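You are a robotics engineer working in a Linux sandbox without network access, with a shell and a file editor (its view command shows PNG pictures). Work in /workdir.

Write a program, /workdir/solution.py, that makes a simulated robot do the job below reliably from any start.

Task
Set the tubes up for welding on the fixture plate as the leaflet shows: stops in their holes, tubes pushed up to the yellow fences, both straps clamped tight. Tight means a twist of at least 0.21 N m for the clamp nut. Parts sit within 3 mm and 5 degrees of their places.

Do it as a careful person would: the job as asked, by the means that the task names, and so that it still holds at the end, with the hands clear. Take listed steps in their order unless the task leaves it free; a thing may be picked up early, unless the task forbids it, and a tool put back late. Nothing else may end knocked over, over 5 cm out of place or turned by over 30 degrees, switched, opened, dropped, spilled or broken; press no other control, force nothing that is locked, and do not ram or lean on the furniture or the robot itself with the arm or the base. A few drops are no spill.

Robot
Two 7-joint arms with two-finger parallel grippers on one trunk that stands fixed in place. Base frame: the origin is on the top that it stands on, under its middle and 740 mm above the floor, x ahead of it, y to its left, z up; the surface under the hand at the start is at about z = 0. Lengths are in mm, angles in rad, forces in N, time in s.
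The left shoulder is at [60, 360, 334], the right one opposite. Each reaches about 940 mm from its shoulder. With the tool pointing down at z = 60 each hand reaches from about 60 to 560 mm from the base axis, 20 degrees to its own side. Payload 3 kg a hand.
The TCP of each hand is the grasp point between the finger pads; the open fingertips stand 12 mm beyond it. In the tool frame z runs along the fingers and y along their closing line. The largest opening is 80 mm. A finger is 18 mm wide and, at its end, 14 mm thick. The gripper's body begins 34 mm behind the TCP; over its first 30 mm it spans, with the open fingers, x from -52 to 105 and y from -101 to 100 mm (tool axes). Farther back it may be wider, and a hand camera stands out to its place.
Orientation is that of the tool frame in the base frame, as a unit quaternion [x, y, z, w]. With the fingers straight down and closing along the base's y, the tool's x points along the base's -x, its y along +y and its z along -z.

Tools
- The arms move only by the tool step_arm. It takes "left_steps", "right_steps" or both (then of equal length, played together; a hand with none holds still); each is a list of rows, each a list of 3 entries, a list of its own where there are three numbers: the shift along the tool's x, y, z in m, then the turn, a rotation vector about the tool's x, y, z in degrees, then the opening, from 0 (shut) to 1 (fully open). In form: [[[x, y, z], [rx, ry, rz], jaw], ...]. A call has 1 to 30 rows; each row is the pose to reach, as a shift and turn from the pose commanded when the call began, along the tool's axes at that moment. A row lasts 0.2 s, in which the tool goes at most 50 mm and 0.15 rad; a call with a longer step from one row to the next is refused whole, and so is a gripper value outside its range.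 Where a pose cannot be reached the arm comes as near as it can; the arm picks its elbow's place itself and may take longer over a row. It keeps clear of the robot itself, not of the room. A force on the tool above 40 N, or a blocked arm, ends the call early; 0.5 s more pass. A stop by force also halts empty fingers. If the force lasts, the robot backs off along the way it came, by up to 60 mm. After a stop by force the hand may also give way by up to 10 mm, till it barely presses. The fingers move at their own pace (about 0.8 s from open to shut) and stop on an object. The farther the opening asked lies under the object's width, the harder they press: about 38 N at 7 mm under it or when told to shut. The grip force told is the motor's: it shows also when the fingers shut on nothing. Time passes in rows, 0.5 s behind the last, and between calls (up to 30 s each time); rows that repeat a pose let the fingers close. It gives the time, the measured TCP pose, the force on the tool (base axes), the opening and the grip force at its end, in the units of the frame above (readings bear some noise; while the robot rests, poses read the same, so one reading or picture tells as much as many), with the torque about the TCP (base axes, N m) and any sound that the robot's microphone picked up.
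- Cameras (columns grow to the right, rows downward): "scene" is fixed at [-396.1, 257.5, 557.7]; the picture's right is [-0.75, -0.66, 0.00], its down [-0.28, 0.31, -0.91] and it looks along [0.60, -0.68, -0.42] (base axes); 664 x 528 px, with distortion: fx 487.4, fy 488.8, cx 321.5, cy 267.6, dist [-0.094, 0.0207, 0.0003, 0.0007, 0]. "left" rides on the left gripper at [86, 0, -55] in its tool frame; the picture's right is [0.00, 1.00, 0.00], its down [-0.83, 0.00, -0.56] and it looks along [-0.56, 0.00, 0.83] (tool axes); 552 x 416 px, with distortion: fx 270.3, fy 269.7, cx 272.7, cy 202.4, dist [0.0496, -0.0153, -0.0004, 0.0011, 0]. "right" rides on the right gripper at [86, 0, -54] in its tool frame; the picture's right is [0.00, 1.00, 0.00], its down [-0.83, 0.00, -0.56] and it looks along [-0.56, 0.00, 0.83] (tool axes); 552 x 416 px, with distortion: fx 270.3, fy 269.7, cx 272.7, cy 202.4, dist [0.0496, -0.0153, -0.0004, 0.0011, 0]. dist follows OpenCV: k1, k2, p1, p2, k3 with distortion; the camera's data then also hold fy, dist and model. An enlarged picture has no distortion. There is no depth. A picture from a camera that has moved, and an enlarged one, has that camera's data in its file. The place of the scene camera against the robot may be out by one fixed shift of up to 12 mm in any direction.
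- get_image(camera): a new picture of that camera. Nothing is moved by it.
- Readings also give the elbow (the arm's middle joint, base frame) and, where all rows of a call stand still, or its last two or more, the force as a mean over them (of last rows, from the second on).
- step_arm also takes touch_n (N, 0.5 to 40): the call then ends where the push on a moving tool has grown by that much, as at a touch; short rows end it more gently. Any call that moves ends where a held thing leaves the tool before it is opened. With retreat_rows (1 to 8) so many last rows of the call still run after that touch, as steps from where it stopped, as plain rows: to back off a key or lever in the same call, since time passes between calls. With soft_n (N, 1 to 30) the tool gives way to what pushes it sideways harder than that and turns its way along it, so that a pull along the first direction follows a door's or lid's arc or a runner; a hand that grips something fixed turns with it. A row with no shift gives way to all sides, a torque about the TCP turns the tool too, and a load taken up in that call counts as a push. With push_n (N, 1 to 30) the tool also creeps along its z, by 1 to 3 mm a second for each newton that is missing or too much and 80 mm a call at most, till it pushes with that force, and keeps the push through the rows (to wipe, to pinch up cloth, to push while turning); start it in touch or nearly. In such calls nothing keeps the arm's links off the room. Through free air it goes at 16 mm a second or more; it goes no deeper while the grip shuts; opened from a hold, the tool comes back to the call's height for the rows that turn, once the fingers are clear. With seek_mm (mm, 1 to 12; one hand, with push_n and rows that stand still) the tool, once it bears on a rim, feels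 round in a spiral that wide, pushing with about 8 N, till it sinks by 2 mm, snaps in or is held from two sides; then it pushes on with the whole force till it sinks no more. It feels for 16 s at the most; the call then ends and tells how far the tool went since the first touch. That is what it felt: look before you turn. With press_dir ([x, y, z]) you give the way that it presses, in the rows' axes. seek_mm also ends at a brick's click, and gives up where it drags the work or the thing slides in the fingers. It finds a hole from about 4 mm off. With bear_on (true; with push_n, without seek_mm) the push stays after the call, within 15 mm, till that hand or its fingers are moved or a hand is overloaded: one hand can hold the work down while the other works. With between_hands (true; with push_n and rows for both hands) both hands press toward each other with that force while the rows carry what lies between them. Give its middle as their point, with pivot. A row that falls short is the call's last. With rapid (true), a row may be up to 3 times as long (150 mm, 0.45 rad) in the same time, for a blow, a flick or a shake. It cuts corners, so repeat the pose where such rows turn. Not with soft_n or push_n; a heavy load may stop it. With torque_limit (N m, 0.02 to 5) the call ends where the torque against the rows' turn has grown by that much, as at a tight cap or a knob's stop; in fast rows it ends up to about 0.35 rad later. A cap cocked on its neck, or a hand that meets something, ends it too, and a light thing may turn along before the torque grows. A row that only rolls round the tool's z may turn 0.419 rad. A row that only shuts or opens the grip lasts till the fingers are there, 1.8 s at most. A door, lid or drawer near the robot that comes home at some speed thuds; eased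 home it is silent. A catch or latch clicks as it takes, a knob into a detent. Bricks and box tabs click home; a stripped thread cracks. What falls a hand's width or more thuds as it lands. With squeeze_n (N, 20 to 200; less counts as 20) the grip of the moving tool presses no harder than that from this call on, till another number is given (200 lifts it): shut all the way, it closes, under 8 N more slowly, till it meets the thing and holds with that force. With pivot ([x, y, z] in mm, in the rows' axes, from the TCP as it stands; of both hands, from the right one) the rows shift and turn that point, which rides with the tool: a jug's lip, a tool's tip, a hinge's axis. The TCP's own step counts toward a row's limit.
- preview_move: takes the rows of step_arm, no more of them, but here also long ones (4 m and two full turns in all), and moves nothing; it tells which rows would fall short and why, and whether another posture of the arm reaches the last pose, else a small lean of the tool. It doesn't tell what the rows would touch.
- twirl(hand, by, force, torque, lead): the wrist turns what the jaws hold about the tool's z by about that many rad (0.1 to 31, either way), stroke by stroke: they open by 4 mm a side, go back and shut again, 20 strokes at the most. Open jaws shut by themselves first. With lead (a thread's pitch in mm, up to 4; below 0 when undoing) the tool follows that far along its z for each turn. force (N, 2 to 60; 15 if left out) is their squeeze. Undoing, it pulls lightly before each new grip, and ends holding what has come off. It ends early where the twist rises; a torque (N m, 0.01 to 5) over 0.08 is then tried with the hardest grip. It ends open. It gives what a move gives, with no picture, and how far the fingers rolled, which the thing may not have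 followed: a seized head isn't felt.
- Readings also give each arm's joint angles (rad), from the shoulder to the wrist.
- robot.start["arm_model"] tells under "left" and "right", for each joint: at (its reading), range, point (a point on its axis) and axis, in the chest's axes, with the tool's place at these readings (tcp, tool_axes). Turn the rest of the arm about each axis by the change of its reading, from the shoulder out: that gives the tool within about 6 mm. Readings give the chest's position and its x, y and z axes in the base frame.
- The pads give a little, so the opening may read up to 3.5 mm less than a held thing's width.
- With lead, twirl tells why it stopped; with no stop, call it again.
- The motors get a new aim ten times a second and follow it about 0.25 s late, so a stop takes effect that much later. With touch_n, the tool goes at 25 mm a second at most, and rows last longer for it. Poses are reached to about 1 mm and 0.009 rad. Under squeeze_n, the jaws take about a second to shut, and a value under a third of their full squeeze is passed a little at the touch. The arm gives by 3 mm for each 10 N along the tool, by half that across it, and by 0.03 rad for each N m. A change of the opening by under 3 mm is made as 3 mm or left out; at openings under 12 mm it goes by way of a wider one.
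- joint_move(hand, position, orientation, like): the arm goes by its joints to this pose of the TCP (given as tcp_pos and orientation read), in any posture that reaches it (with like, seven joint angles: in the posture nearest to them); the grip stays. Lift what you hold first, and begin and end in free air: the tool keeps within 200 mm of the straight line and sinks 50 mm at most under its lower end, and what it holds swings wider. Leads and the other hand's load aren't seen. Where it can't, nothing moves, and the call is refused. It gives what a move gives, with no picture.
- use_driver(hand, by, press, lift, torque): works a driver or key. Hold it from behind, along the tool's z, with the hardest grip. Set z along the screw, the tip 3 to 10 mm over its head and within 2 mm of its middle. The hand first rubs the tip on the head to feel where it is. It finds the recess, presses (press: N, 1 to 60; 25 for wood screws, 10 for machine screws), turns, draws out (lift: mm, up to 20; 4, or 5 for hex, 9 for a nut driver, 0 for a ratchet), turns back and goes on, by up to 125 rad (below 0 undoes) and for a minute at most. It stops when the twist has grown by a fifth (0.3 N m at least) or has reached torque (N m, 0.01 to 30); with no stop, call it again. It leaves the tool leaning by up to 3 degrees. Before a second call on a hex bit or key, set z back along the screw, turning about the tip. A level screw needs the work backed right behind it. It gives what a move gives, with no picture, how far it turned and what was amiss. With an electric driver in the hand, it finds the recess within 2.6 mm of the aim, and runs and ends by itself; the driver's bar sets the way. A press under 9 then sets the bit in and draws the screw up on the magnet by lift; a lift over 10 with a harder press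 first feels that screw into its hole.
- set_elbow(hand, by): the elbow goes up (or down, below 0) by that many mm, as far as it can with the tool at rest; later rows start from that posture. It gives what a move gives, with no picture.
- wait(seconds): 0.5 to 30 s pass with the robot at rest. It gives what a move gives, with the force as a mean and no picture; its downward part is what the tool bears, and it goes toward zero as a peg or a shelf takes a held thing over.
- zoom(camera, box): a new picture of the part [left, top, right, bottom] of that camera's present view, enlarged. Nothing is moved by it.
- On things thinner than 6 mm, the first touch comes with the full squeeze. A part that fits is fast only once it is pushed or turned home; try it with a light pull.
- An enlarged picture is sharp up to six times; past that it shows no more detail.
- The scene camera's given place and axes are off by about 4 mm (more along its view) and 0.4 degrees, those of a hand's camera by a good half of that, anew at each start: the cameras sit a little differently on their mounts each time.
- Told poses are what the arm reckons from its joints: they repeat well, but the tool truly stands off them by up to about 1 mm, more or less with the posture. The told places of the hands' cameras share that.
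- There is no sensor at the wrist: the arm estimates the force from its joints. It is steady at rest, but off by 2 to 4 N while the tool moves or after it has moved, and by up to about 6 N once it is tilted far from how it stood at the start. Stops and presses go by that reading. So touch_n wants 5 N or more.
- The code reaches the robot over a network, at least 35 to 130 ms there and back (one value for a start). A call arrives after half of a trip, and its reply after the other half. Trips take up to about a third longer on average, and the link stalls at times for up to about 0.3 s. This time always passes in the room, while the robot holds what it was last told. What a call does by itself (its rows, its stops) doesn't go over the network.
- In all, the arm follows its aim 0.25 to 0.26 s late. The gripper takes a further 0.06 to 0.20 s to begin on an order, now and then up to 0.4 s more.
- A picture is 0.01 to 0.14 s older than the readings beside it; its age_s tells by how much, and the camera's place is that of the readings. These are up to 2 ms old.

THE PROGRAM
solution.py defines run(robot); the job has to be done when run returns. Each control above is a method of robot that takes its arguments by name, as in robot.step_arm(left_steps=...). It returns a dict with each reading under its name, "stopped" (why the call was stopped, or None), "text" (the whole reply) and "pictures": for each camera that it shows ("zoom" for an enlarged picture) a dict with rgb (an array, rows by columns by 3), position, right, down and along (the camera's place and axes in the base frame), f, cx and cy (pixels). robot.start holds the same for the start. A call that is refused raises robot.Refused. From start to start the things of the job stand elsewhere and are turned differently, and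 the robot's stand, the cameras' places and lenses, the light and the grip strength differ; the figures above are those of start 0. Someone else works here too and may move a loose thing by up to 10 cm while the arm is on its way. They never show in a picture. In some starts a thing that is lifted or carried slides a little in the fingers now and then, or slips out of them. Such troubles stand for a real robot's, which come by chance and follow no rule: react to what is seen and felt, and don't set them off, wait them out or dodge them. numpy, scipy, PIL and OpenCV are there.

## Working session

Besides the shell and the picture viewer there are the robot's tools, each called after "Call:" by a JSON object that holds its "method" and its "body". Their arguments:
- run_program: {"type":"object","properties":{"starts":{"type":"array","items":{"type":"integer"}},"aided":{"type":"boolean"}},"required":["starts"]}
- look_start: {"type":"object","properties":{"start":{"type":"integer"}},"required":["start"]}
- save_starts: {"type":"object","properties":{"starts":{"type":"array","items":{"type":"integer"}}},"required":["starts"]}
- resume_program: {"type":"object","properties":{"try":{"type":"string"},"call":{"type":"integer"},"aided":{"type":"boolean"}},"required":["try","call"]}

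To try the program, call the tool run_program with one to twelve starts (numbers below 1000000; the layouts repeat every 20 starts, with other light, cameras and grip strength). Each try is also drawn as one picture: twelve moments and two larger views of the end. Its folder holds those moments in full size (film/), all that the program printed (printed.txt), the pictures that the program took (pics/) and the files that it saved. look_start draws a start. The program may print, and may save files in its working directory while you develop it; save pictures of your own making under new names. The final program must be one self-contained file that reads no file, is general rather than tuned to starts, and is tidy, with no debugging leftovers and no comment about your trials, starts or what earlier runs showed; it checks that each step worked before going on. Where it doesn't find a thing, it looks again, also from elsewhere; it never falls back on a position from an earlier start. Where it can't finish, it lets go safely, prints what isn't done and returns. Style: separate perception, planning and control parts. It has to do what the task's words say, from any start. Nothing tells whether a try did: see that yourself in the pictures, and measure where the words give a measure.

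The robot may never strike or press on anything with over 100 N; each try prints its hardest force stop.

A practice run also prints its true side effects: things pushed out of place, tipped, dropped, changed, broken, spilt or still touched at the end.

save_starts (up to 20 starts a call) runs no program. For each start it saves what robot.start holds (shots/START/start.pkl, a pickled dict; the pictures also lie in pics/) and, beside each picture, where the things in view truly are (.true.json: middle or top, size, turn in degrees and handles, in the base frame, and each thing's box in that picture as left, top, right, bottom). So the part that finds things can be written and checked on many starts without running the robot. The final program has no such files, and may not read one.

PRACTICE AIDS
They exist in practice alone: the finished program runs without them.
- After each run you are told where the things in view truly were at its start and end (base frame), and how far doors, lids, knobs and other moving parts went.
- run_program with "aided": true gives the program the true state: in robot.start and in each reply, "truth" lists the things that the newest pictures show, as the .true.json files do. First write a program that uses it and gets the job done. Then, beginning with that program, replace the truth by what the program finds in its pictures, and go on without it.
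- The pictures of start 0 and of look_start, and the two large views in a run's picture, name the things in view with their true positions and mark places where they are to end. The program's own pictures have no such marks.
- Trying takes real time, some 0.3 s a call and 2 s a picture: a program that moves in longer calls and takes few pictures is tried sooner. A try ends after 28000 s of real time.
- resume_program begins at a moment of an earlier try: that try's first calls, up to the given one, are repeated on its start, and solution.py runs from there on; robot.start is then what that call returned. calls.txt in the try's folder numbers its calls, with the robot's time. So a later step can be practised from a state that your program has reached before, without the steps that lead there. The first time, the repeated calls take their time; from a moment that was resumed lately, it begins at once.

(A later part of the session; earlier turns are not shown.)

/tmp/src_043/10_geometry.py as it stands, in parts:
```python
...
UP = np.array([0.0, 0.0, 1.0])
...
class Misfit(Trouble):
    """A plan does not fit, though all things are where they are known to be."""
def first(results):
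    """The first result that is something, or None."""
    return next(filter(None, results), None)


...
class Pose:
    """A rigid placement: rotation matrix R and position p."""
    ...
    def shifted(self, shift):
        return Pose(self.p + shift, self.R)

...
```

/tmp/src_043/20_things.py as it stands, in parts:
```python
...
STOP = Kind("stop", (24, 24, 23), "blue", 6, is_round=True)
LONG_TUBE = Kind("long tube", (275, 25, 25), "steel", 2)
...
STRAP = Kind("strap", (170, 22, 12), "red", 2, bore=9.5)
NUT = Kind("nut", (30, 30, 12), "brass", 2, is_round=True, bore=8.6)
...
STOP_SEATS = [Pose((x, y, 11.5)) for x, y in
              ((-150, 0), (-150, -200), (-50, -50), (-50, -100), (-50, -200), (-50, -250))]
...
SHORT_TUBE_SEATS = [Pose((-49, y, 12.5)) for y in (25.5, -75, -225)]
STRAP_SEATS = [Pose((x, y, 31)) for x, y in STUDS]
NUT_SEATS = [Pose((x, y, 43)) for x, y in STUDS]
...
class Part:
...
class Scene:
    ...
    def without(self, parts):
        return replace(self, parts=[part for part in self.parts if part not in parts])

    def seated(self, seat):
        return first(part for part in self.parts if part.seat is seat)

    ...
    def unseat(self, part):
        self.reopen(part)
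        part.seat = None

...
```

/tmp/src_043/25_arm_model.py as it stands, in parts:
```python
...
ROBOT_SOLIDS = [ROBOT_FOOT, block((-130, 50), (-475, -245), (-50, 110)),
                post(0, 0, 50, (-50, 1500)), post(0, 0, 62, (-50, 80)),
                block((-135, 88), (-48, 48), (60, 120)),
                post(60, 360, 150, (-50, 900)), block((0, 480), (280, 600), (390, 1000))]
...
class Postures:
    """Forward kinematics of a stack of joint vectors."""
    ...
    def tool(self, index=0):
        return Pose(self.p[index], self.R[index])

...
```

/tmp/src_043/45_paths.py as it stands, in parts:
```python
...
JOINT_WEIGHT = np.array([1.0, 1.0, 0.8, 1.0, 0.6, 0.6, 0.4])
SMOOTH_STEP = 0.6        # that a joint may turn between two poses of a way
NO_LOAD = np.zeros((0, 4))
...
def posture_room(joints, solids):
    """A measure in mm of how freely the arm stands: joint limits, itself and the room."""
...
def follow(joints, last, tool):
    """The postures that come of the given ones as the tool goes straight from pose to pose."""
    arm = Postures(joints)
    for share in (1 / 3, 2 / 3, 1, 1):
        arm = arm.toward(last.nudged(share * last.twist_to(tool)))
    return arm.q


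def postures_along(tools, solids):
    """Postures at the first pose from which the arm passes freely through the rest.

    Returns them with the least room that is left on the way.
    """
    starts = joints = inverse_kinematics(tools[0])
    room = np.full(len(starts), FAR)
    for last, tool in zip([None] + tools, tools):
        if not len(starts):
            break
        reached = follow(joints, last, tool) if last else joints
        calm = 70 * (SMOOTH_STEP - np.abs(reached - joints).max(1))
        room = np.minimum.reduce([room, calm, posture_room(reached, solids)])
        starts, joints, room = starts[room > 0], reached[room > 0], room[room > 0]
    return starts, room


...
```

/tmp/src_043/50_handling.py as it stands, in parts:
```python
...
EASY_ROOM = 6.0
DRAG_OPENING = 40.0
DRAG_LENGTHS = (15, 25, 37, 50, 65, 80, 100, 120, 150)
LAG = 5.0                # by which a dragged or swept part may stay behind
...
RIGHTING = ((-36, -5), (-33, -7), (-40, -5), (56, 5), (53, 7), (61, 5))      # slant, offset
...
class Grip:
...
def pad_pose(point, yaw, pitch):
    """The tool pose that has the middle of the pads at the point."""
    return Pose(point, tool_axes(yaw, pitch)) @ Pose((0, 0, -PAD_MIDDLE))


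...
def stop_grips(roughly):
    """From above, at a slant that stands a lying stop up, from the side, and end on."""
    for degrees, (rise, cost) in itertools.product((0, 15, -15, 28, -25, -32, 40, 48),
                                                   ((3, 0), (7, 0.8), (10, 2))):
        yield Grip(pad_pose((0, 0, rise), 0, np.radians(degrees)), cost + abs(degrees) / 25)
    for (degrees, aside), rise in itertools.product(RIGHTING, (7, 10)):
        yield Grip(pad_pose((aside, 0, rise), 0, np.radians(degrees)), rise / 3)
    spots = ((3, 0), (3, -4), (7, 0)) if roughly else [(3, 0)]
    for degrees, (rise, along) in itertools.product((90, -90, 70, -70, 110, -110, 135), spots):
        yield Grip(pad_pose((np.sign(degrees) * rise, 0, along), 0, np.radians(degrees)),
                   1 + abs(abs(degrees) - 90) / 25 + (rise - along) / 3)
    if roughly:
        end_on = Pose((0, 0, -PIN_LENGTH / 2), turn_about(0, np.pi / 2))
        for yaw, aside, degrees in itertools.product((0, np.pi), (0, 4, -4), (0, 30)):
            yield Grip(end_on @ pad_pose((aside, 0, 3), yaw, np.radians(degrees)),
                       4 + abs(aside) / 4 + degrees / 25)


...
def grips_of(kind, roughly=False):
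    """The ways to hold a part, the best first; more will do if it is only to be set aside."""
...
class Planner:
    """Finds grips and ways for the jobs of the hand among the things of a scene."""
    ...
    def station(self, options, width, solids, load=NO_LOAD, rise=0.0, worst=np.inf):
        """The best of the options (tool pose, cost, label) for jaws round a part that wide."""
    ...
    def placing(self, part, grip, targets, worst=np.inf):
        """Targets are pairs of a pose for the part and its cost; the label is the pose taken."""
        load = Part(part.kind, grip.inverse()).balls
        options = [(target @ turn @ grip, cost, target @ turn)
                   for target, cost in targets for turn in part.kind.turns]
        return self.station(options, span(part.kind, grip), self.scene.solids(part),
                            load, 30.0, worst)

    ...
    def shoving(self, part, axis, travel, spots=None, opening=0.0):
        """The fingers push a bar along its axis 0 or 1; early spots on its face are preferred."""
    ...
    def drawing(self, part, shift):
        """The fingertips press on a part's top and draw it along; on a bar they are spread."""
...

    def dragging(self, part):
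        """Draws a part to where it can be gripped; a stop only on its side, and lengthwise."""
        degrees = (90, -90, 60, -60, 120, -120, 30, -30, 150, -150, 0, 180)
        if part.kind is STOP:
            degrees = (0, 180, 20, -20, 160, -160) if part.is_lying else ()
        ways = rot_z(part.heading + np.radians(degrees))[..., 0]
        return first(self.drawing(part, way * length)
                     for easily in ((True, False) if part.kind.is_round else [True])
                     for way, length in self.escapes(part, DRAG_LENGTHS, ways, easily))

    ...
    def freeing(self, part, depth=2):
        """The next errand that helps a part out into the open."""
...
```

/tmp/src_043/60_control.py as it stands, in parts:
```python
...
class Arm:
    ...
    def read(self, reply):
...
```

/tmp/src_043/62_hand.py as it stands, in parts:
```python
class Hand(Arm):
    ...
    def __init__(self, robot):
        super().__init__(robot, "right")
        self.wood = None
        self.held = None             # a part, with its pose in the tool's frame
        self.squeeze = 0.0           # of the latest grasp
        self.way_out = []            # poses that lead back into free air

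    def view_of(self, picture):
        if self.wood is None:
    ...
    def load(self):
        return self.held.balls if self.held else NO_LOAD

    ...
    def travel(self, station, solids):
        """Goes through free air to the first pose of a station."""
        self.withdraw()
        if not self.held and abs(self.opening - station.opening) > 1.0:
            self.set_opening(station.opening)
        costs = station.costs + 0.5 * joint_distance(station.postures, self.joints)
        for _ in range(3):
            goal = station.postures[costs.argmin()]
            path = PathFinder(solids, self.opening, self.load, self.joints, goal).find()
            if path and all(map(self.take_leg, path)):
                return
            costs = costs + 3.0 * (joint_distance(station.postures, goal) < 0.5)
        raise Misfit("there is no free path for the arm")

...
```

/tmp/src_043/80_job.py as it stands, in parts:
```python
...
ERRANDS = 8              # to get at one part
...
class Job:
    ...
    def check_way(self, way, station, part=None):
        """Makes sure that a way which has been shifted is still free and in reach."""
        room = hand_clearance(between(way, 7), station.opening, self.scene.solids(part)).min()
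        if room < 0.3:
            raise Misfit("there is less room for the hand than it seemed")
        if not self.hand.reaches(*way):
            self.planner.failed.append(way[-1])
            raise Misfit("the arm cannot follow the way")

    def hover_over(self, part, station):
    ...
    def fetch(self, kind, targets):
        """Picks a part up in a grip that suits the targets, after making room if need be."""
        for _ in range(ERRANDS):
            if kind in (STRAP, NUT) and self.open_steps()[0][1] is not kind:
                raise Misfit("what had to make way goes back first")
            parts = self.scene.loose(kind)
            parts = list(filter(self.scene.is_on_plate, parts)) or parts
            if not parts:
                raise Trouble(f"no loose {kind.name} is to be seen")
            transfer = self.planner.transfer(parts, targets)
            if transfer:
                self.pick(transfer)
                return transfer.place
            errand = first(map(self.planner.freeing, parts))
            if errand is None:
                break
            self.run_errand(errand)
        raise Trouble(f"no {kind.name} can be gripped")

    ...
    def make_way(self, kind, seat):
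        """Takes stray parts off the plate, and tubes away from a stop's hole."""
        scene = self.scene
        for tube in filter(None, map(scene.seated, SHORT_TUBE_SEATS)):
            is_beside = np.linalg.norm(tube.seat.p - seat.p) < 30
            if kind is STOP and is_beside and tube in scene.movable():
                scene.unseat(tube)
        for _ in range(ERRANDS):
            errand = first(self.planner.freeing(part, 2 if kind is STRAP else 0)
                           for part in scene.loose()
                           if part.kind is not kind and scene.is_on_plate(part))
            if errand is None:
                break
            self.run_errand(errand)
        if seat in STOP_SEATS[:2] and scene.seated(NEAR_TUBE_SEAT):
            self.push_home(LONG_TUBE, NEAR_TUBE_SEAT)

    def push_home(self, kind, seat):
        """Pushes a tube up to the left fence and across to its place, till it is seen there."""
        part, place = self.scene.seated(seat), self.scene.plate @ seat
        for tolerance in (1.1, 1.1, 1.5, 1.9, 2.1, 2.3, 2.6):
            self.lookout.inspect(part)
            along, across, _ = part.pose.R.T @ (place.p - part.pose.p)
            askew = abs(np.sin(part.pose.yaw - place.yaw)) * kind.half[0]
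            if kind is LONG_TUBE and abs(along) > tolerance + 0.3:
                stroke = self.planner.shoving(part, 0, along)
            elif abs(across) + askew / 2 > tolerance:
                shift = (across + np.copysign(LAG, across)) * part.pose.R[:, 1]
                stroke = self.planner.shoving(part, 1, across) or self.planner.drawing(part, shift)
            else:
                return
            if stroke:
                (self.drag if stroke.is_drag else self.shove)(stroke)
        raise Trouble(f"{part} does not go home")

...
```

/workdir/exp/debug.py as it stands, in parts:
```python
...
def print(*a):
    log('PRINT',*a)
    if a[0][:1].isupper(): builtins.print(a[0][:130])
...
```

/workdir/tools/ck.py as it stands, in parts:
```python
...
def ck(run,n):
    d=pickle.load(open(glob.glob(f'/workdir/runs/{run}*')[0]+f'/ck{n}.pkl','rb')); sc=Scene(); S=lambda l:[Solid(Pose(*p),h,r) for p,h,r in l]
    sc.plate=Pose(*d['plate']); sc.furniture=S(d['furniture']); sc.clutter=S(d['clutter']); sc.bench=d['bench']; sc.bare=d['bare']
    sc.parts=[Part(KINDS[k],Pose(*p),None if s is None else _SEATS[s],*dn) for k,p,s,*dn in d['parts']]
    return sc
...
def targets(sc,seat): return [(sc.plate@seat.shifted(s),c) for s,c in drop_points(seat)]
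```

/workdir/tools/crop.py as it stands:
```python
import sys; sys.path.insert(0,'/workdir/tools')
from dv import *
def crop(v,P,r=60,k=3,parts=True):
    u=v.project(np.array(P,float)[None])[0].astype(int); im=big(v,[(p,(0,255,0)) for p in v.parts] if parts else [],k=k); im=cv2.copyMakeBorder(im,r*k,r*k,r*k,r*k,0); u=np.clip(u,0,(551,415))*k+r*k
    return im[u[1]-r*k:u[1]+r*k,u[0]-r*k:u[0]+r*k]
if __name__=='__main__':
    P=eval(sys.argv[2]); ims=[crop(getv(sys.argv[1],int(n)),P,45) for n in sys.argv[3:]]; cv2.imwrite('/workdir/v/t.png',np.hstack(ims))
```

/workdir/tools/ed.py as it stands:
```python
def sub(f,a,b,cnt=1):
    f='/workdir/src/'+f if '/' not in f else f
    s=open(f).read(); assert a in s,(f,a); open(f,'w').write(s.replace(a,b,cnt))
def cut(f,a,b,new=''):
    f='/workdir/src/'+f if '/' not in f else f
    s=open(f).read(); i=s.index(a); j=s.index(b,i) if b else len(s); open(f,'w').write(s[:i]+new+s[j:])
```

```bash
cd /workdir && sed -n 32,46p runs/043_start158/log.txt | cut -c1-200; sed -n 165,290p runs/043_start158/log.txt | grep -v "  shift" | cut -c1-200
```

```text
 182 == put_in stop [ -50.  -100.    11.5] ck4
 182 pick the stop at (400, -558) cost 0.0 0.1 1.1 (400,-558,29.0 y0 p0) -> (265,-366,37.5 y-45 p0) open 40.0 40.0
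 189   settle v19 stop m 0.92 s 1.00 d [ 0.18 -0.57 -0.  ] at [ 400.35 -558.14   23.  ] e 0.60
 194   descend gap -0.3 off [-0.1  -0.31] cmd [-0.2   0.11 -0.06] deg 0.58 F [ 0.2  0.1 -0.7] 
 197   picked w 22.7 F [-0.1  0.1 -0.7]
 203   held v20 m 1.00 s 0.54 d [-0.18  0.04 -0.47] deg [-0.01 -0.03  0.  ] e 0.60
 203   shift [-0.11  0.08]
 209   held v21 m 1.00 s 0.56 d [-0.01  0.04  0.81] deg [-0.02 -0.1   0.  ] e 0.60
 209   shift [-0.6  -0.01]
 217   held v22 m 0.75 s 0.56 d [0.26 0.07 2.2 ] deg [-0.02 -0.07 -0.  ] e 0.60
 217   shift [-0.29  0.13]
 217 PRINT Looking again: the stop cannot be put in with this grip.
 229   held v23 m 0.60 s 0.60 d [-0.07 -0.05  0.24] deg [-0.   -0.02  0.  ] e 0.60
 229   shift [-0.01  0.38]
 234   descend gap 0.9 off [0.17 0.01] cmd [-0.08 -0.3  -0.26] deg 0.53 F [-1.1  0.8  3.1] 
 770   inspect v63 long tube [28.48 -6.07 -0.  ] deg -0.15
 770 shove {'firmly': False} 0 the long tube at (220, -371) [-10.95   0.01   0.  ] (256,-247,40.9 y-90 p-15) cost 3.7
 784   descend gap -0.1 off [-0.45 -0.12] cmd [-0.54  0.12 -0.16] deg 0.15 F [-0.1 -0.4  0.6] 
 786   play True [ 221.59 -247.03   41.06] want [ 220.98 -247.02   40.92] F [ 0.7  1.1 -0.4] 
 788   creep left 0.71 cmd -0.30 deg 0.05 F [ 0.8  1.  -0.6]
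 798   settle v64 long tube m 1.00 s 1.00 d [-0.58 -0.75  0.  ] at [ 208.69 -371.84   32.5 ] e 1.00
 798   inspect v64 long tube [17.32 -7.15  0.  ] deg 7.68
 798 shove {'firmly': False} 0 the long tube at (209, -372) [-14.08   0.02  -0.  ] (262,-490,39.0 y-90 p0) cost 3.1
 811   descend gap -0.7 off [-0.19 -0.2 ] cmd [-0.32 -0.31 -0.57] deg 0.18 F [ 0.5  0.7 -0.9] 
 814   play True [ 218.35 -489.7    39.14] want [ 218.16 -490.02   39.  ] F [ 0.6 -0.9 -0.4] 
 817   creep left 0.49 cmd -0.30 deg -0.03 F [ 0.1 -0.6 -0.4]
 828   settle v65 long tube m 1.00 s 1.00 d [-0.45  0.62  0.  ] at [ 194.54 -371.53   32.5 ] e 1.00
 828   inspect v65 long tube [ 3.16 -6.99  0.  ] deg -2.07
 828 shove {'firmly': False} 0 the long tube at (195, -372) [-3.63  0.   -0.  ] (236,-247,40.9 y-90 p-15) cost 1.5
 841   descend gap 0.5 off [0.22 0.07] cmd [-0.11 -0.18  0.16] deg 0.21 F [ 0.8 -0.7  0.1] 
 843   play True [ 218.69 -246.34   41.36] want [ 218.14 -247.02   40.92] F [2.2 0.2 4.7] 
 846   creep left 0.35 cmd -0.25 deg -0.03 F [ 1.  -0.5  1. ]
 856   settle v66 long tube m 1.00 s 1.00 d [0.4  0.29 0.  ] at [ 191.67 -371.69   32.5 ] e 1.00
 856   inspect v66 long tube [ 0.26 -7.22  0.  ] deg 0.67
 856 shove {'firmly': False} 0 the long tube at (192, -372) [-1.32  0.   -0.  ] (229,-483,40.9 y-90 p15) cost 1.7
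 870   descend gap 0.5 off [-0.01  0.2 ] cmd [-0.09 -0.21  0.01] deg 0.30 F [-0.6 -0.8 -0.4] 
 871   play True [ 218.11 -483.32   41.3 ] want [ 217.77 -483.02   40.92] F [ 1.1 -0.8 -0.4] 
 872   creep left 0.23 cmd 0.20 deg 0.01 F [ 1.  -0.6 -0.6]
 882   settle v67 long tube m 1.00 s 1.00 d [0.12 0.46 0.  ] at [ 190.81 -371.76   32.5 ] e 1.00
 882   inspect v67 long tube [-0.64 -7.23  0.  ] deg 0.04
 882 shove {'firmly': False} 66 the long tube at (191, -372) [-0.96  0.   -0.  ] (224,-365,40.9 y179 p-15) cost 1.9
 895   descend gap -0.4 off [ 0.26 -0.01] cmd [-0.16 -0.1   0.36] deg 0.20 F [ 0.9 -1.8 -1.1] 
 896   play True [ 216.11 -365.13   40.75] want [ 215.66 -365.02   40.92] F [ 1.5 -1.6 -1.8] 
 900   creep left 0.35 cmd -0.27 deg -0.02 F [ 1.9 -1.5 -1.4]
 911   settle v68 long tube m 1.00 s 1.00 d [-0.25  0.49  0.  ] at [ 189.89 -371.73   32.5 ] e 1.00
 911   inspect v68 long tube [-1.42 -7.22  0.  ] deg 0.01
 924   review v71 True lo(-0.5,-0.8,0.1) lo(-1.6,-7.1,0.0)
 924 == put_in short tube [-49.   25.5  12.5] ck12
 924 pick the short tube at (237, -153) cost 3.4 0.2 2.9 (215,-162,29.0 y22 p0) -> (290,-241,54.5 y179 p0) open 41.0 41.0
 938   settle v72 short tube m 1.00 s 1.00 d [ 0.23 -0.48  0.  ] at [ 237.5  -153.56   12.5 ] e 1.00
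 943   descend gap 0.2 off [0.33 0.39] cmd [-0.32  0.51  0.07] deg 0.12 F [ 1.4 -1.1 -0.8] 
 946   picked w 24.8 F [ 0.1 -1.9 -3.1]
 952   held v73 m 0.91 s 0.47 d [-0.04  0.12 -0.52] deg [0.01 0.09 0.06] e 1.00
 956   descend gap 0.3 off [-0.01  0.11] cmd [-0.38  0.38  0.03] deg 0.13 F [ 0.4  0.  -2.2] 
 959   play True [ 289.6  -240.51   65.78] want [ 288.89 -240.54   65.71] F [ 0.2  0.3 -1.5] 
 961   tucked [0.32 0.51 0.71] F [-0.5  0.5 -1.9] T [-0.14 -0.1   0.01] 
 963 == put_in short tube [-49.  -75.   12.5] ck13
 963 pick the short tube at (423, -328) cost 3.4 0.9 2.0 (416,-351,29.0 y71 p0) -> (290,-341,49.0 y179 p0) open 41.0 41.0
 970   settle v74 short tube m 1.00 s 1.00 d [ 0.88 -0.3  -0.  ] at [ 424.35 -328.76   12.5 ] e 1.00
 974   descend gap -0.0 off [ 0.38 -0.61] cmd [0.32 0.01 0.04] deg 0.38 F [-0.1 -0.4 -1.2] 
 978   picked w 24.8 F [ 1.   0.5 -2.1]
 991   held v75 m 0.95 s 0.47 d [ 0.04  0.52 -0.24] deg [ 0.08  0.12 -0.44] e 1.00
 995   descend gap 0.9 off [0.21 0.21] cmd [0.59 0.08 0.55] deg 0.21 F [ 0.7 -0.5 -2.3] 
 997   play True [ 289.62 -340.     66.09] want [ 290.28 -340.42   66.21] F [-2.  -0.9 -1.8] 
1000   tucked [ 0.06 -0.    0.65] F [-3.4 -1.5 -1.9] T [-0.16  0.02  0.08] 
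1003 == put_in short tube [ -49.  -225.    12.5] ck14
1003 freeing the short tube at (352, -716) Stroke the short tube at (352, -716) 1s
1003 drag the short tube at (352, -716) [ 0.71 36.99  0.  ] (352,-716,37.0 y-91 p0) cost 0.3
1009   settle v76 short tube m 1.00 s 1.00 d [-0.17 -0.27  0.  ] at [ 351.9  -716.08   12.5 ] e 1.00
1014   descend gap 0.7 off [ 0.01 -0.1 ] cmd [-0.41 -0.01 -0.01] deg 0.59 F [ 0.7 -0.8  1. ] 
1015   bear True {} [ 351.91 -716.18   37.61] F [-3.39  3.24 14.8 ] 
1018   bear True {} [ 353.87 -682.49   37.81] F [-1.8 -3.5 17.9] 
1020   settle v77 short tube m 1.00 s 1.00 d [-0.67 -0.45  0.  ] at [ 351.97 -679.54   12.5 ] e 1.00
1020 pick the short tube at (352, -680) cost 1.4 0.2 1.8 (328,-679,20.0 y-1 p0) -> (290,-491,40.0 y179 p0) open 41.0 41.0
1024   settle v78 short tube m 1.00 s 1.00 d [-0.45 -0.31  0.  ] at [ 351.52 -679.84   12.5 ] e 1.00
1029   descend gap 0.0 off [-0.57  0.41] cmd [-0.13  0.58 -0.11] deg 0.36 F [-0.5  0.3 -1.6] 
1032   picked w 25.1 F [ 0.  -0.5 -3.3]
1038   held v79 m 1.00 s 0.34 d [ 0.27  0.32 -0.16] deg [ 0.05 -0.24 -0.11] e 0.71
1042   descend gap 0.2 off [0.05 0.23] cmd [-0.15 -0.34  0.14] deg 0.49 F [ 0.8 -1.  -1.7] 
1044   play True [ 289.97 -491.11   57.5 ] want [ 289.59 -490.85   57.1 ] F [ 2.1 -0.3 -2.4] 
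1046   tucked [ 0.04 -0.4   0.66] F [ 1.1 -0.5  0.8] T [-0.19  0.27  0.08] 
1066   review v82 True lo(-0.2,-0.9,0.3) lo(-1.6,-7.1,0.0) sh(-0.4,-0.4,0.1) sh(0.1,0.2,0.1) sh(-0.6,-0.4,0.3)
1073   settle v83 short tube m 1.00 s 1.00 d [ 0.12 -0.29  0.  ] at [ 266.08 -240.73   32.5 ] e 0.60
1073   inspect v83 short tube [-0.12 -0.71  0.  ] deg -0.21
1075   settle v84 long tube m 1.00 s 1.00 d [-0.35  0.24  0.  ] at [ 189.83 -371.81   32.5 ] e 1.00
1075   inspect v84 long tube [-1.73 -7.3   0.  ] deg -0.08
1075 shove {} 0.0 the long tube at (190, -372) [ 0.02  7.31 -0.  ] (187,-533,40.9 y179 p-15) cost 2.1
1090   descend gap -0.3 off [-0.29  0.26] cmd [-0.41  0.13 -0.62] deg 0.24 F [ 0.  -0.9 -0.6] 
1092   play True [ 187.24 -516.31   42.52] want [ 186.65 -515.28   40.92] F [ 1.  -6.2  4.2] 
1101   settle v85 long tube m 1.00 s 1.00 d [-0.18 -0.03  0.  ] at [ 189.86 -365.01   32.5 ] e 1.00
1101   inspect v85 long tube [-1.68 -0.38 -0.  ] deg 0.29
1101 shove {} 0.0 the long tube at (190, -365) [1.68 0.01 0.  ] (155,-441,48.3 y-89 p55) cost 8.7
1113   descend gap -0.7 off [1.03 0.17] cmd [ 0.47  0.11 -0.44] deg 0.32 F [-2.4 -2.6 -0.1] 
1114   play True [ 163.69 -440.86   48.19] want [ 166.75 -441.08   48.25] F [-11.8  -3.5  -1.1] 
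1123   settle v86 long tube m 1.00 s 1.00 d [-1.94  0.4   0.  ] at [ 189.82 -364.96   32.5 ] e 1.00
1123   inspect v86 long tube [-1.5  -0.46  0.  ] deg 0.53
1123 shove {} 0.0 the long tube at (190, -365) [1.5  0.01 0.  ] (155,-441,48.3 y-89 p55) cost 8.7
1135   descend gap -0.4 off [ 0.33 -0.2 ] cmd [ 0.07 -0.41  0.27] deg 0.06 F [-1.1 -1.1 -1.1] 
1136   play True [ 163.89 -441.26   48.09] want [ 167.06 -441.26   48.25] F [-11.4  -3.   -1.4] 
1144   settle v87 long tube m 0.99 s 1.00 d [-0.85 -0.65  0.  ] at [ 190.91 -366.09   32.5 ] e 1.00
1144   inspect v87 long tube [-0.53 -1.72  0.  ] deg -0.04
1158   review v90 False lo(-0.4,-1.0,0.0) lo(-0.7,-1.8,0.1) sh(-0.1,-0.6,0.0) sh(0.1,0.3,0.1) sh(-0.2,0.6,0.0)
1158 PRINT Looking again: a part has left its place.
1180   review v96 True lo(-1.0,-0.9,0.1) lo(-1.0,-1.8,0.3) sh(0.2,-0.5,0.1) sh(0.3,0.4,0.0) sh(0.3,0.7,0.1)
1180 stock v96 12s [1, 0, 0, 2, 2] plate [ 315.38 -265.64   20.  ] clutter []
1180 == put_in stop [-150.  -200.    11.5] ck15
1195   settle v97 long tube m 1.00 s 1.00 d [-0.11  0.48  0.  ] at [ 190.62 -366.32   32.5 ] e 1.00
1195   inspect v97 long tube [-0.85 -1.75  0.  ] deg 0.22
1195 shove {} 0.0 the long tube at (191, -367) [-0.    1.75 -0.  ] (188,-527,40.9 y-179 p-15) cost 2.1
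1209   descend gap -0.3 off [ 0.5  -0.27] cmd [ 0.3  -0.14 -0.22] deg 0.22 F [ 2.  -0.6 -0.4] 
1211   play True [ 188.84 -518.01   41.43] want [ 188.3  -515.3    40.92] F [ 1.  -9.8  1.9] 
1220   settle v98 long tube m 0.99 s 1.00 d [-0.26  0.12  0.  ] at [ 190.64 -364.87   32.5 ] e 1.00
1220   inspect v98 long tube [-0.9  -0.35  0.  ] deg 0.10
1220 freeing the stop at (141, -498) Transfer the stop at (141, -498) 1s
1220 pick the stop at (141, -498) cost 3.8 0.9 0.1 (141,-500,37.1 y-89 p45) -> (260,-74,17.1 y-90 p45) open 34.0 40.0
1227   settle v99 stop m 0.96 s 1.00 d [ 0.04 -0.54 -0.  ] at [ 140.61 -498.74   32.  ] e 0.60
```

```bash
cd /workdir && export OMP_NUM_THREADS=1 && python3 tools/crop.py 043_start158 "(165,-465,30)" 70 71 81 82 83 84 85 86 87 90; python3 - <<'EOF'
import cv2,numpy as np
im=cv2.imread('/workdir/v/t.png'); w=im.shape[1]//2; cv2.imwrite('/workdir/v/t.png',np.vstack([im[:,:w],im[:,w:]]))
EOF
```

```text
(no output)
```

View /workdir/v/t.png

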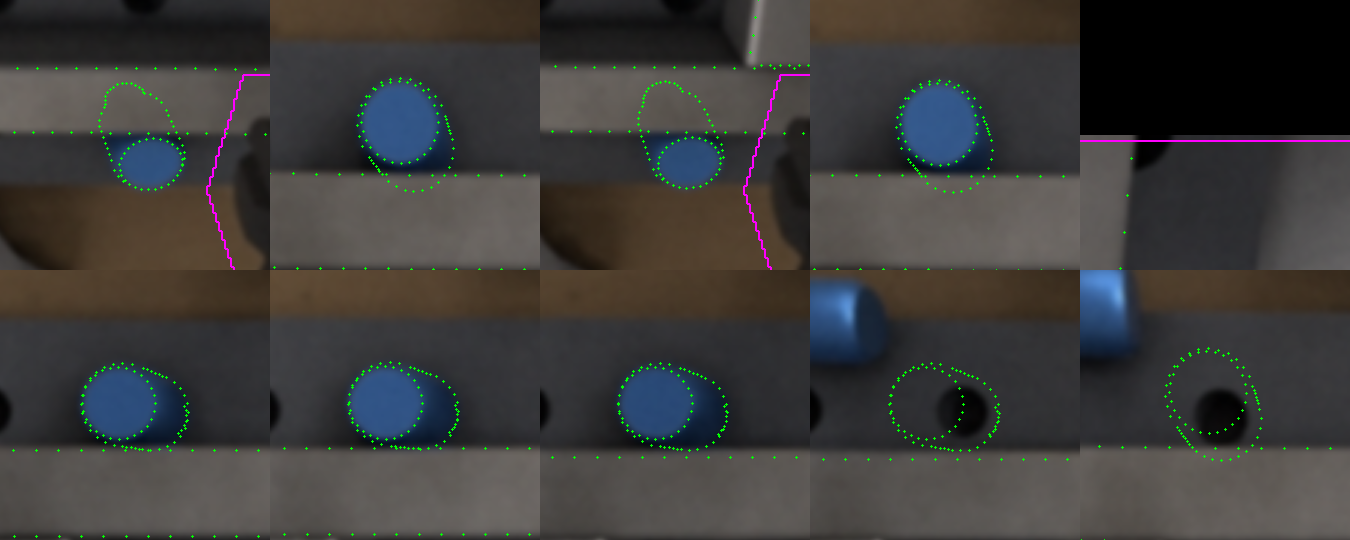

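```bash
cd /workdir && grep -A8 "drag the long tube at (\(1[89]\|2[34]\)" runs/03[5-9]*/log.txt runs/04*/log.txt | grep "drag\|inspect\|bear" | cut -c1-200 | head -20; echo; grep -h "shove {} .*long tube at (\(1[89]\|2[34]\)" runs/03[5-9]*/log.txt runs/04*/log.txt | awk '{print $(NF-4),$(NF-3),$(NF-2),$NF}' | sort | uniq -c | sort -k5 -n | tail -22; grep -n "shove {} .*long tube at (1[89]" runs/041_start138/log.txt runs/036_start118/log.txt | cut -c1-200; grep -h "shove\|drag" runs/04*/log.txt | awk '$NF>4' | cut -c1-160
```

```text
      1 (207,-365,41.2 y-179 p-15) 1.8
      1 (208,-364,40.9 y-179 p-15) 1.8
      1 (208,-364,41.1 y179 p-15) 1.8
      1 (208,-365,40.8 y-179 p-15) 1.8
      1 (208,-365,41.1 y179 p-15) 1.8
      1 (208,-365,41.3 y179 p-15) 1.8
      1 (207,-315,41.2 y-179 p-15) 1.9
      1 (208,-315,40.4 y-179 p-15) 1.9
      1 (208,-315,40.8 y-179 p-15) 1.9
      1 (238,-482,39.2 y-179 p0) 1.9
      1 (209,-315,41.1 y-179 p-15) 2.0
      1 (186,-532,41.1 y179 p-15) 2.1
      1 (187,-532,41.0 y179 p-15) 2.1
      1 (187,-533,40.9 y179 p-15) 2.1
      1 (188,-527,40.9 y-179 p-15) 2.1
      1 (238,-436,41.3 y-179 p-15) 3.0
      1 (155,-441,48.3 y-89 p55) 6.7
      1 (154,-440,48.4 y-90 p55) 8.6
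      1 (155,-440,48.3 y-89 p55) 8.6
      1 (155,-440,48.3 y-90 p55) 8.6
      1 (155,-440,48.4 y-89 p55) 8.6
      2 (155,-441,48.3 y-89 p55) 8.7
runs/041_start138/log.txt:236:1150 shove {} 0.0 the long tube at (189, -372) [ 0.01  7.51 -0.  ] (186,-532,41.1 y179 p-15) cost 2.1
runs/041_start138/log.txt:242:1176 shove {} 0.0 the long tube at (190, -365) [ 1.71 -0.    0.  ] (154,-440,48.4 y-90 p55) cost 8.6
runs/041_start138/log.txt:248:1202 shove {} 0.0 the long tube at (190, -365) [1.22 0.01 0.  ] (155,-440,48.4 y-89 p55) cost 8.6
runs/036_start118/log.txt:214: 863 shove {} 0.0 the long tube at (190, -372) [0.02 7.31 0.  ] (187,-532,41.0 y179 p-15) cost 2.1
runs/036_start118/log.txt:220: 889 shove {} 0.0 the long tube at (190, -365) [ 1.54 -0.    0.  ] (155,-440,48.3 y-90 p55) cost 8.6
runs/036_start118/log.txt:226: 910 shove {} 0.0 the long tube at (190, -365) [1.36 0.01 0.  ] (155,-440,48.3 y-89 p55) cost 8.6
1176 shove {} 0.0 the long tube at (190, -365) [ 1.71 -0.    0.  ] (154,-440,48.4 y-90 p55) cost 8.6
1202 shove {} 0.0 the long tube at (190, -365) [1.22 0.01 0.  ] (155,-440,48.4 y-89 p55) cost 8.6
1101 shove {} 0.0 the long tube at (190, -365) [1.68 0.01 0.  ] (155,-441,48.3 y-89 p55) cost 8.7
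1123 shove {} 0.0 the long tube at (190, -365) [1.5  0.01 0.  ] (155,-441,48.3 y-89 p55) cost 8.7
2579 shove {} 0.0 the long tube at (191, -365) [0.95 0.   0.  ] (155,-441,48.3 y-89 p55) cost 6.7
```

```bash
cd /workdir && export OMP_NUM_THREADS=1 && cat src/20_things.py | sed -n 1,240p; cat > /tmp/f.py <<'EOF'
exec(open('tools/ck.py').read())
import pickle
for n in (20,21,22):
    d=pickle.load(open(f'/workdir/runs/043_start158/v{n:03d}.pkl','rb')); print(n,d['tool_p'],d['q'],d['tool_R'][:,0])
    q=np.array(d['q']); t=Postures(q).tool(); last=t
    for k in (11,22,33,44,55):
        m=t.shifted(-k*UP); q=follow(q,last,m)[0]; last=m; print('  ',k,q,Postures(q).p-m.p, posture_room(q[None],ROBOT_SOLIDS))
EOF
python3 /tmp/f.py
```

```text
# ======================================================================================
# The things of the job, and the set-up that the leaflet shows
# ======================================================================================

@dataclass(frozen=True)
class Kind:
    """A sort of part. Its frame is in the middle of its body, x along a bar, z up."""
    name: str
    size: tuple
    colour: str
    count: int
    is_round: bool = False
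    bore: float = 0.0

    @property
    def width(self):
        return self.size[1]

    @property
    def half(self):
        return np.array(self.size) / 2

    @property
    def turns(self):
        """Turns about its z that leave it looking the same."""
        return [Pose(R=r) for r in rot_z(np.arange(0, 6.28, np.pi / (12 if self.is_round else 1)))]


STOP = Kind("stop", (24, 24, 23), "blue", 6, is_round=True)
LONG_TUBE = Kind("long tube", (275, 25, 25), "steel", 2)
SHORT_TUBE = Kind("short tube", (124, 25, 25), "steel", 3)
STRAP = Kind("strap", (170, 22, 12), "red", 2, bore=9.5)
NUT = Kind("nut", (30, 30, 12), "brass", 2, is_round=True, bore=8.6)
KINDS = (STOP, LONG_TUBE, SHORT_TUBE, STRAP, NUT)
PIN_RADIUS, PIN_LENGTH = 7.7, 11.5
STOP_PROFILES = ([(11.7, -11.5), (11.7, 8.5), (10, 11.5)], [(7.3, -23), (7.3, -11.5)])
THREAD_LEAD = 1.25
THREAD_RUN = 7.7         # that a nut goes down from where it meets the thread
NUT_PROFILE = [(14.8, -2), (14.8, 5.3), (14.2, 6)]       # of its knurled disc, above a hub

# The plate's frame is on its top, in the hole next to the corner of the fences.
PLATE_HEIGHT = 20.0
HOLE_PITCH = 50.0
FENCE = 38.0
STUDS = [(-50.0, 0.0), (-50.0, -150.0)]
STUD_HEIGHT = 48.0
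HOLES = np.array([(x, y, 0.0) for x in -HOLE_PITCH * np.arange(4)
                  for y in -HOLE_PITCH * np.arange(6) if (x, y) not in STUDS])
ACROSS = rot_z(np.pi / 2)
STOP_SEATS = [Pose((x, y, 11.5)) for x, y in
              ((-150, 0), (-150, -200), (-50, -50), (-50, -100), (-50, -200), (-50, -250))]
FAR_TUBE_SEAT = Pose((25.5, -99.5, 12.5), ACROSS)
NEAR_TUBE_SEAT = Pose((-123.5, -99.5, 12.5), ACROSS)
SHORT_TUBE_SEATS = [Pose((-49, y, 12.5)) for y in (25.5, -75, -225)]
STRAP_SEATS = [Pose((x, y, 31)) for x, y in STUDS]
NUT_SEATS = [Pose((x, y, 43)) for x, y in STUDS]
BACKED_UP = NEAR_TUBE_SEAT.shifted((-1.6, 0, 0))         # while the short tubes go in
SEATS = {STOP: STOP_SEATS, LONG_TUBE: [FAR_TUBE_SEAT, NEAR_TUBE_SEAT],
         SHORT_TUBE: SHORT_TUBE_SEATS, STRAP: STRAP_SEATS, NUT: NUT_SEATS}

LEAFLET_WIDTH, LEAFLET_LENGTH, LEAFLET_DEPTH, LEAFLET_LEAN = 420.0, 306.0, 193.0, np.radians(30)
BLOCK_HALF, BLOCK_HEIGHT = (48.0, 75.0), 18.0


@dataclass(eq=False)
class Part:
    kind: Kind
    pose: Pose
    seat: Pose = None        # its place on the fixture, once it is there
    done: set = field(default_factory=set)       # the steps that it has been through there

    def __str__(self):
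        return f"the {self.kind.name} at ({self.pose.p[0]:.0f}, {self.pose.p[1]:.0f})"

    @property
    def is_upright(self):
        return self.pose.R[2, 2] > 0.9

    @property
    def is_lying(self):
        """Whether it is a stop on its side."""
        return self.kind is STOP and abs(self.pose.R[2, 2]) < 0.5

    @property
    def heading(self):
        """Of its length."""
        if self.kind.is_round:
            return np.arctan2(*self.pose.R[1::-1, 2]) if self.is_lying else 0.0
        return self.pose.yaw

    @property
    def ends(self):
        return self.pose(np.outer((1, -1), self.kind.half * (1, 0, 0)))

    @property
    def bottom(self):
        return min(solid.bounds()[0][2] for solid in self.solids)

    @property
    def top(self):
        return max(solid.bounds()[1][2] for solid in self.solids)

    def turned(self, axes):
        """The same part with other axes, resting on the same level."""
        other = Part(self.kind, Pose(self.pose.p, axes))
        return Part(self.kind, other.pose.shifted((self.bottom - other.bottom) * UP))

    @property
    def solids(self):
        half = self.kind.half
        body = Solid(self.pose, tuple(half), half[0] if self.kind.is_round else 0.0)
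        if self.kind is not STOP:
            return [body]
        return [body, post(0, 0, PIN_RADIUS, (-half[2] - PIN_LENGTH, -half[2]), self.pose)]

    @property
    def balls(self):
        """Its shape as balls, for checks against solids."""
        x, y, z = self.kind.half
        if self.kind.is_round:
            local = beads((0, 0, 0), (0, 0, -z if self.kind is STOP else 0), x + 1, 2)
        else:
            local = as_balls(box_surface((-x, x), (-y, y), (-z, z), 13))
        return np.c_[self.pose(local[:, :3]), local[:, 3]]


def span(kind, grip):
    """A part's size between the jaws; a stop may be held end on."""
    return kind.size[2] + PIN_LENGTH if abs(grip.R[2, 1]) > 0.7 else kind.width


def resting_height(kind):
    """Of a part's middle above what it stands on."""
    return kind.half[2] + (PIN_LENGTH if kind is STOP else 0)


def lying_axes(heading):
    """A stop on its side, its top end toward the heading."""
    return rot_z(heading) @ rot_y(np.pi / 2)


def fixture_solids(plate):
    outer = FENCE + 20
    return ([block((-178, 60), (-278, 60), (-PLATE_HEIGHT, 0), plate),
             block((FENCE, outer), (-260, outer), (0, 20), plate),
             block((-159, outer), (FENCE, outer), (0, 20), plate)]
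            + [post(x, y, 4, (0, STUD_HEIGHT), plate) for x, y in STUDS]
            + [post(x, y, 6, (20, 21.5), plate) for x, y in
               ((48, 48), (48, -100), (48, -250), (-50, 48), (-150, 48))])


def leaflet_solids(foot, width=LEAFLET_WIDTH):
    """The leaning sheet and its stand; foot is the middle of its lower edge, x into it."""
    across = (-width / 2, width / 2)
    return [block((0, 130), across, (0, LEAFLET_LENGTH), foot @ Pose(R=rot_y(LEAFLET_LEAN))),
            block((0, LEAFLET_DEPTH), across, (0, 4), foot)]


def block_solid(middle):
    return block((-BLOCK_HALF[0], BLOCK_HALF[0]), (-BLOCK_HALF[1], BLOCK_HALF[1]),
                 (0, BLOCK_HEIGHT), middle)


ROBOT_BASES = [s for y in (-360, 360) for s in (
    post(60, y, 76, (0, 330)), block((-100, 65), (y - 98, y + 98), (0, 140)))] + [
    post(0, 0, 30, (0, 1500)), post(0, 0, 56, (0, 75)), block((-130, 80), (-40, 40), (70, 110))]
TABLE = block((-2000, 2000), (-2000, 2000), (-100, 0))


@dataclass
class Scene:
    """What is known of the bench."""
    plate: Pose = None
    furniture: list = field(default_factory=list)
    clutter: list = field(default_factory=list)
    parts: list = field(default_factory=list)
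    bench: tuple = None      # least and greatest x and y of the bench top
    bare: np.ndarray = None  # points of it round which nothing lies

    @property
    def floor(self):
        """The level of the bench top, as the hand camera has it."""
        return self.plate.p[2] - PLATE_HEIGHT

    def solids(self, without=None):
        return ([TABLE] + self.furniture + self.clutter
                + [s for part in self.parts if part is not without for s in part.solids])

    def loose(self, kind=None):
        return [part for part in self.parts if kind in (None, part.kind) and part.seat is None]

    def movable(self):
        """The parts that may be taken out of the way; under a strap or nut all stay in place."""
        straps = list(map(self.seated, STRAP_SEATS))
        free = [strap for strap, seat in zip(straps, NUT_SEATS) if strap and not self.seated(seat)]
        return self.loose() + free if any(straps) else self.parts

    @property
    def is_complete(self):
        return all(sum(part.kind is kind for part in self.parts) == kind.count for kind in KINDS)

    def without(self, parts):
        return replace(self, parts=[part for part in self.parts if part not in parts])

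    def seated(self, seat):
        return first(part for part in self.parts if part.seat is seat)

    def reopen(self, part):
        """The steps for a part, and the pushes for the long tubes, are to be taken again."""
        for other in filter(None, (part, *map(self.seated, SEATS[LONG_TUBE]))):
            other.done.clear()

    def unseat(self, part):
        self.reopen(part)
        part.seat = None

    def is_on_plate(self, part):
        return fixture_solids(self.plate)[0].distance(part.pose.p * (1, 1, 0) + 10 * UP) < 0

    def off_seat(self, part, seat):
        """How far a part lies from a seat along and across it, and by how much it is turned."""
        place = self.plate @ seat
        along, across, _ = np.abs(place.inverse()(part.pose.p))
        turn = 0.0 if part.kind.is_round else abs(wrap(part.pose.yaw - place.yaw, np.pi))
        return along, across, turn

    def gaps_at_stops(self, tube):
        """How far the near tube has to go back at each of its two stops."""
        (x0, y0, _), (x1, y1, _) = self.plate.inverse()(tube.ends)
        return np.array([x0 + (x1 - x0) * (seat.p[1] - y0) / (y1 - y0) - BACKED_UP.p[0]
                         for seat in STOP_SEATS[:2]])
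20 [ 264.95 -365.62   92.99] [ 1.79 -0.3  -1.54  2.91  2.23 -0.39 -1.23] [-0.71  0.71  0.  ]
   11 [ 1.93 -0.28 -1.67  2.91  2.18 -0.34 -1.16] [[ 0. -0.  0.]] [14.62]
   22 [ 2.1  -0.25 -1.82  2.93  2.09 -0.28 -1.05] [[0. 0. 0.]] [18.89]
   33 [ 2.31 -0.22 -1.99  2.96  1.97 -0.22 -0.89] [[0. 0. 0.]] [11.71]
   44 [ 2.82 -0.17 -2.47  2.97  1.94 -0.11 -0.82] [[-0.58  0.33 -0.02]] [3.84]
   55 [ 2.65 -0.18 -3.03  2.93  3.94  0.06 -3.55] [[-12.16  -7.13  -1.91]] [-277.07]
21 [ 265.18 -365.72   91.91] [ 1.86 -0.24 -1.63  2.87  2.37 -0.35 -2.96] [-0.71 -0.71  0.  ]
   11 [ 2.02 -0.24 -1.78  2.88  2.29 -0.31 -2.86] [[0. 0. 0.]] [19.74]
   22 [ 2.2  -0.23 -1.93  2.9   2.19 -0.26 -2.73] [[0. 0. 0.]] [25.94]
   33 [ 2.41 -0.21 -2.11  2.93  2.06 -0.21 -2.56] [[0. 0. 0.]] [18.73]
   44 [ 2.81 -0.21 -2.49  2.91  2.11 -0.14 -2.59] [[-1.5   2.85 -0.23]] [4.61]
   55 [ 2.37 -0.34 -2.12  3.12  1.12 -0.34 -1.66] [[-5.57 -4.28 -2.43]] [-29.73]
22 [ 265.26 -365.12   92.2 ] [ 1.83 -0.28 -1.58  2.89  2.28 -0.37  0.56] [ 0.87  0.5  -0.  ]
   11 [ 1.98 -0.26 -1.72  2.9   2.22 -0.33  0.63] [[ 0. -0.  0.]] [17.12]
   22 [ 2.15 -0.25 -1.87  2.92  2.13 -0.28  0.75] [[0. 0. 0.]] [21.55]
   33 [ 2.36 -0.22 -2.05  2.95  1.99 -0.22  0.92] [[0. 0. 0.]] [14.22]
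   44 [ 2.84 -0.18 -2.49  2.95  1.97 -0.12  0.99] [[-0.48  0.42 -0.03]] [-2.55]
   55 [ 2.84 -1.31 -2.75  2.11  5.88 -3.75 -3.37] [[-35.98 -16.21  61.03]] [-800.61]
```

```bash
cd /workdir && export OMP_NUM_THREADS=1 && cat > /tmp/e.py <<'EOF'
exec(open('tools/ed.py').read())
sub('src/45_paths.py','SMOOTH_STEP = 0.6 ','SMOOTH_STEP = 0.4 ')
sub('src/45_paths.py','calm = 70 *','calm = 120 *')
sub('src/62_hand.py','''        self.way_out = []            # poses that lead back into free air
''','''        self.way_out = []            # poses that lead back into free air
        self.dead_ends = []          # postures from which the arm could not go on
''')
sub('src/62_hand.py','''        for _ in range(3):
            goal = station''','''        for joints in self.dead_ends:
            costs += 3.0 * (np.abs(station.postures - joints)[:, :6].max(1) < 0.4)
        for _ in range(3):
            goal = station''')
sub('src/80_job.py','''            self.planner.failed.append(way[-1])
            raise Misfit("the arm cannot follow the way")''','''            self.planner.failed.append(way[-1])
            self.hand.dead_ends.append(self.hand.joints)
            raise Misfit("the arm cannot follow the way")''')
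sub('src/80_job.py','''                shift = (across + np.copysign(LAG, across)) * part.pose.R[:, 1]
                stroke = self.planner.shoving(part, 1, across) or self.planner.drawing(part, shift)
''','''                stroke = self.planner.closing_up(part, across)
''')
sub('src/50_handling.py','''    def dragging(self, part):''','''    def closing_up(self, bar, travel):
        """Moves a bar sideways up to something firm; by its top if it is cramped behind it."""
        stroke = self.shoving(bar, 1, travel)
        if stroke and stroke.cost < CRAMPED:
            return stroke
        return self.drawing(bar, (travel + np.copysign(LAG, travel)) * bar.pose.R[:, 1])

    def dragging(self, part):''')
sub('src/50_handling.py','''DRAG_OPENING = 40.0
''','''CRAMPED = 5.0            # the cost from which a stroke is likely to knock something
DRAG_OPENING = 40.0
''')
sub('src/50_handling.py','''    for (degrees, aside), rise in itertools.product(RIGHTING''','''    yield Grip(pad_pose((-2, 0, 10), 0, np.radians(-34)), 4)         # leans over a tube beside it
    for (degrees, aside), rise in itertools.product(RIGHTING''')
cut('src/80_job.py','''        """Takes stray parts off the plate, and tubes''','''        for _ in range(ERRANDS):
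            errand = first(self.planner.freeing(part, 2''','''        """Takes stray parts off the plate, and those that bar the way to a seat."""
        scene = self.scene
        for part in scene.barring(kind, seat):
            scene.unseat(part)
''')
sub('src/20_things.py','''    @property
    def is_complete(self):''','''    def barring(self, kind, seat):
        """The parts that have to come off again before one goes back into its seat."""
        if kind in (STRAP, NUT) or any(map(self.seated, NUT_SEATS)):
            return []
        tubes = [other for other in SHORT_TUBE_SEATS
                 if kind is LONG_TUBE or np.linalg.norm(other.p - seat.p) < 30]
        return list(filter(None, map(self.seated, STRAP_SEATS + tubes)))

    @property
    def is_complete(self):''')
EOF
python3 /tmp/e.py; ./build.sh exp/debug.py; python3 tools/lint.py; sed -n '/def make_way/,/def push_back/p' src/80_job.py; cat > /tmp/f.py <<'EOF'
exec(open('tools/ck.py').read())
import glob
for run in ('041_start138','043_start125','043_start126','043_start143','040_start136','040_start124'):
  n=len(glob.glob(f'runs/{run}/ck*.pkl'))
  for k in range(n,0,-1):
      sc=ck(run,k)
      if not any(map(sc.seated,STRAP_SEATS)): break
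  for seat in STOP_SEATS[:2]:
    s=sc.without([sc.seated(seat)]); P=Planner(s); out=[]
    G=[(str(round(np.degrees(np.arcsin(g.tool.R[2,0])))),g) for g in grips_of(STOP)]+[('x%d/%d'%(a,d),Grip(pad_pose((a,0,10),0,np.radians(d)),4)) for a in (-3,-2,2,3) for d in (-30,-34,-38)]
    for nm,g in G:
        st=P.placing(Part(STOP,Pose()),g.tool,targets(s,seat))
        if st: out.append('%s:%.1f'%(nm,st.cost+g.cost))
    print(run,sc.plate.p.round(),seat.p[1],out[:12])
EOF
python3 /tmp/f.py
```

```text
0 long lines; max 0
    def make_way(self, kind, seat):
        """Takes stray parts off the plate, and those that bar the way to a seat."""
        scene = self.scene
        for part in scene.barring(kind, seat):
            scene.unseat(part)
        for _ in range(ERRANDS):
            errand = first(self.planner.freeing(part, 2 if kind is STRAP else 0)
                           for part in scene.loose()
                           if part.kind is not kind and scene.is_on_plate(part))
            if errand is None:
                break
            self.run_errand(errand)
        if seat in STOP_SEATS[:2] and scene.seated(NEAR_TUBE_SEAT):
            self.push_home(LONG_TUBE, NEAR_TUBE_SEAT)

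    def push_home(self, kind, seat):
        """Pushes a tube up to the left fence and across to its place, till it is seen there."""
        part, place = self.scene.seated(seat), self.scene.plate @ seat
        for tolerance in (1.1, 1.1, 1.5, 1.9, 2.1, 2.3, 2.6):
            self.lookout.inspect(part)
            along, across, _ = part.pose.R.T @ (place.p - part.pose.p)
            askew = abs(np.sin(part.pose.yaw - place.yaw)) * kind.half[0]
            if kind is LONG_TUBE and abs(along) > tolerance + 0.3:
                stroke = self.planner.shoving(part, 0, along)
            elif abs(across) + askew / 2 > tolerance:
                stroke = self.planner.closing_up(part, across)
            else:
                return
            if stroke:
                (self.drag if stroke.is_drag else self.shove)(stroke)
        raise Trouble(f"{part} does not go home")

    def push_back(self, _, seat):
041_start138 [ 315. -265.   20.] 0.0 []
041_start138 [ 315. -265.   20.] -200.0 []
043_start125 [ 364. -265.   20.] 0.0 ['-15:4.8', '28:6.5', '-15:5.8', '40:6.3']
043_start125 [ 364. -265.   20.] -200.0 ['15:3.9', '-15:3.8', '15:4.3', '-15:4.2', '28:7.0', '15:4.8', '-15:4.9', '28:7.5']
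043_start126 [ 364. -365.   20.] 0.0 ['-15:4.3', '-15:5.3']
043_start126 [ 364. -365.   20.] -200.0 ['0:1.6', '15:3.5', '-15:3.5', '0:2.4', '15:4.3', '-15:4.3', '0:3.6', '-36:4.7', '-33:3.4', '15:5.3', '-15:5.2', '-25:5.0']
043_start143 [ 365. -215.   20.] 0.0 ['0:3.2', '15:3.9', '0:3.7', '15:4.3', '-15:5.1', '28:5.2', '0:4.6', '15:5.5', '-15:6.1', '28:5.4', '40:5.8']
043_start143 [ 365. -215.   20.] -200.0 ['-15:3.5', '-15:3.8', '-15:4.6']
040_start136 [ 365. -165.   20.] 0.0 ['0:1.5', '15:4.0', '-15:3.9', '0:2.4', '-25:5.0', '28:5.5', '15:4.4', '-15:4.7', '-25:5.9', '28:4.2', '0:3.6', '15:5.1']
040_start136 [ 365. -165.   20.] -200.0 ['-15:3.6', '-15:3.8', '-15:4.5']
040_start124 [ 364. -465.   20.] 0.0 ['0:3.6', '15:3.6', '15:4.0', '-15:4.7', '28:6.8', '15:5.1', '-15:5.6', '28:7.2']
040_start124 [ 364. -465.   20.] -200.0 ['0:1.4', '15:3.0', '-15:3.0', '0:1.8', '-25:4.3', '28:4.5', '15:3.3', '-15:3.3', '-25:5.1', '28:4.3', '0:3.0', '-36:3.1']
```

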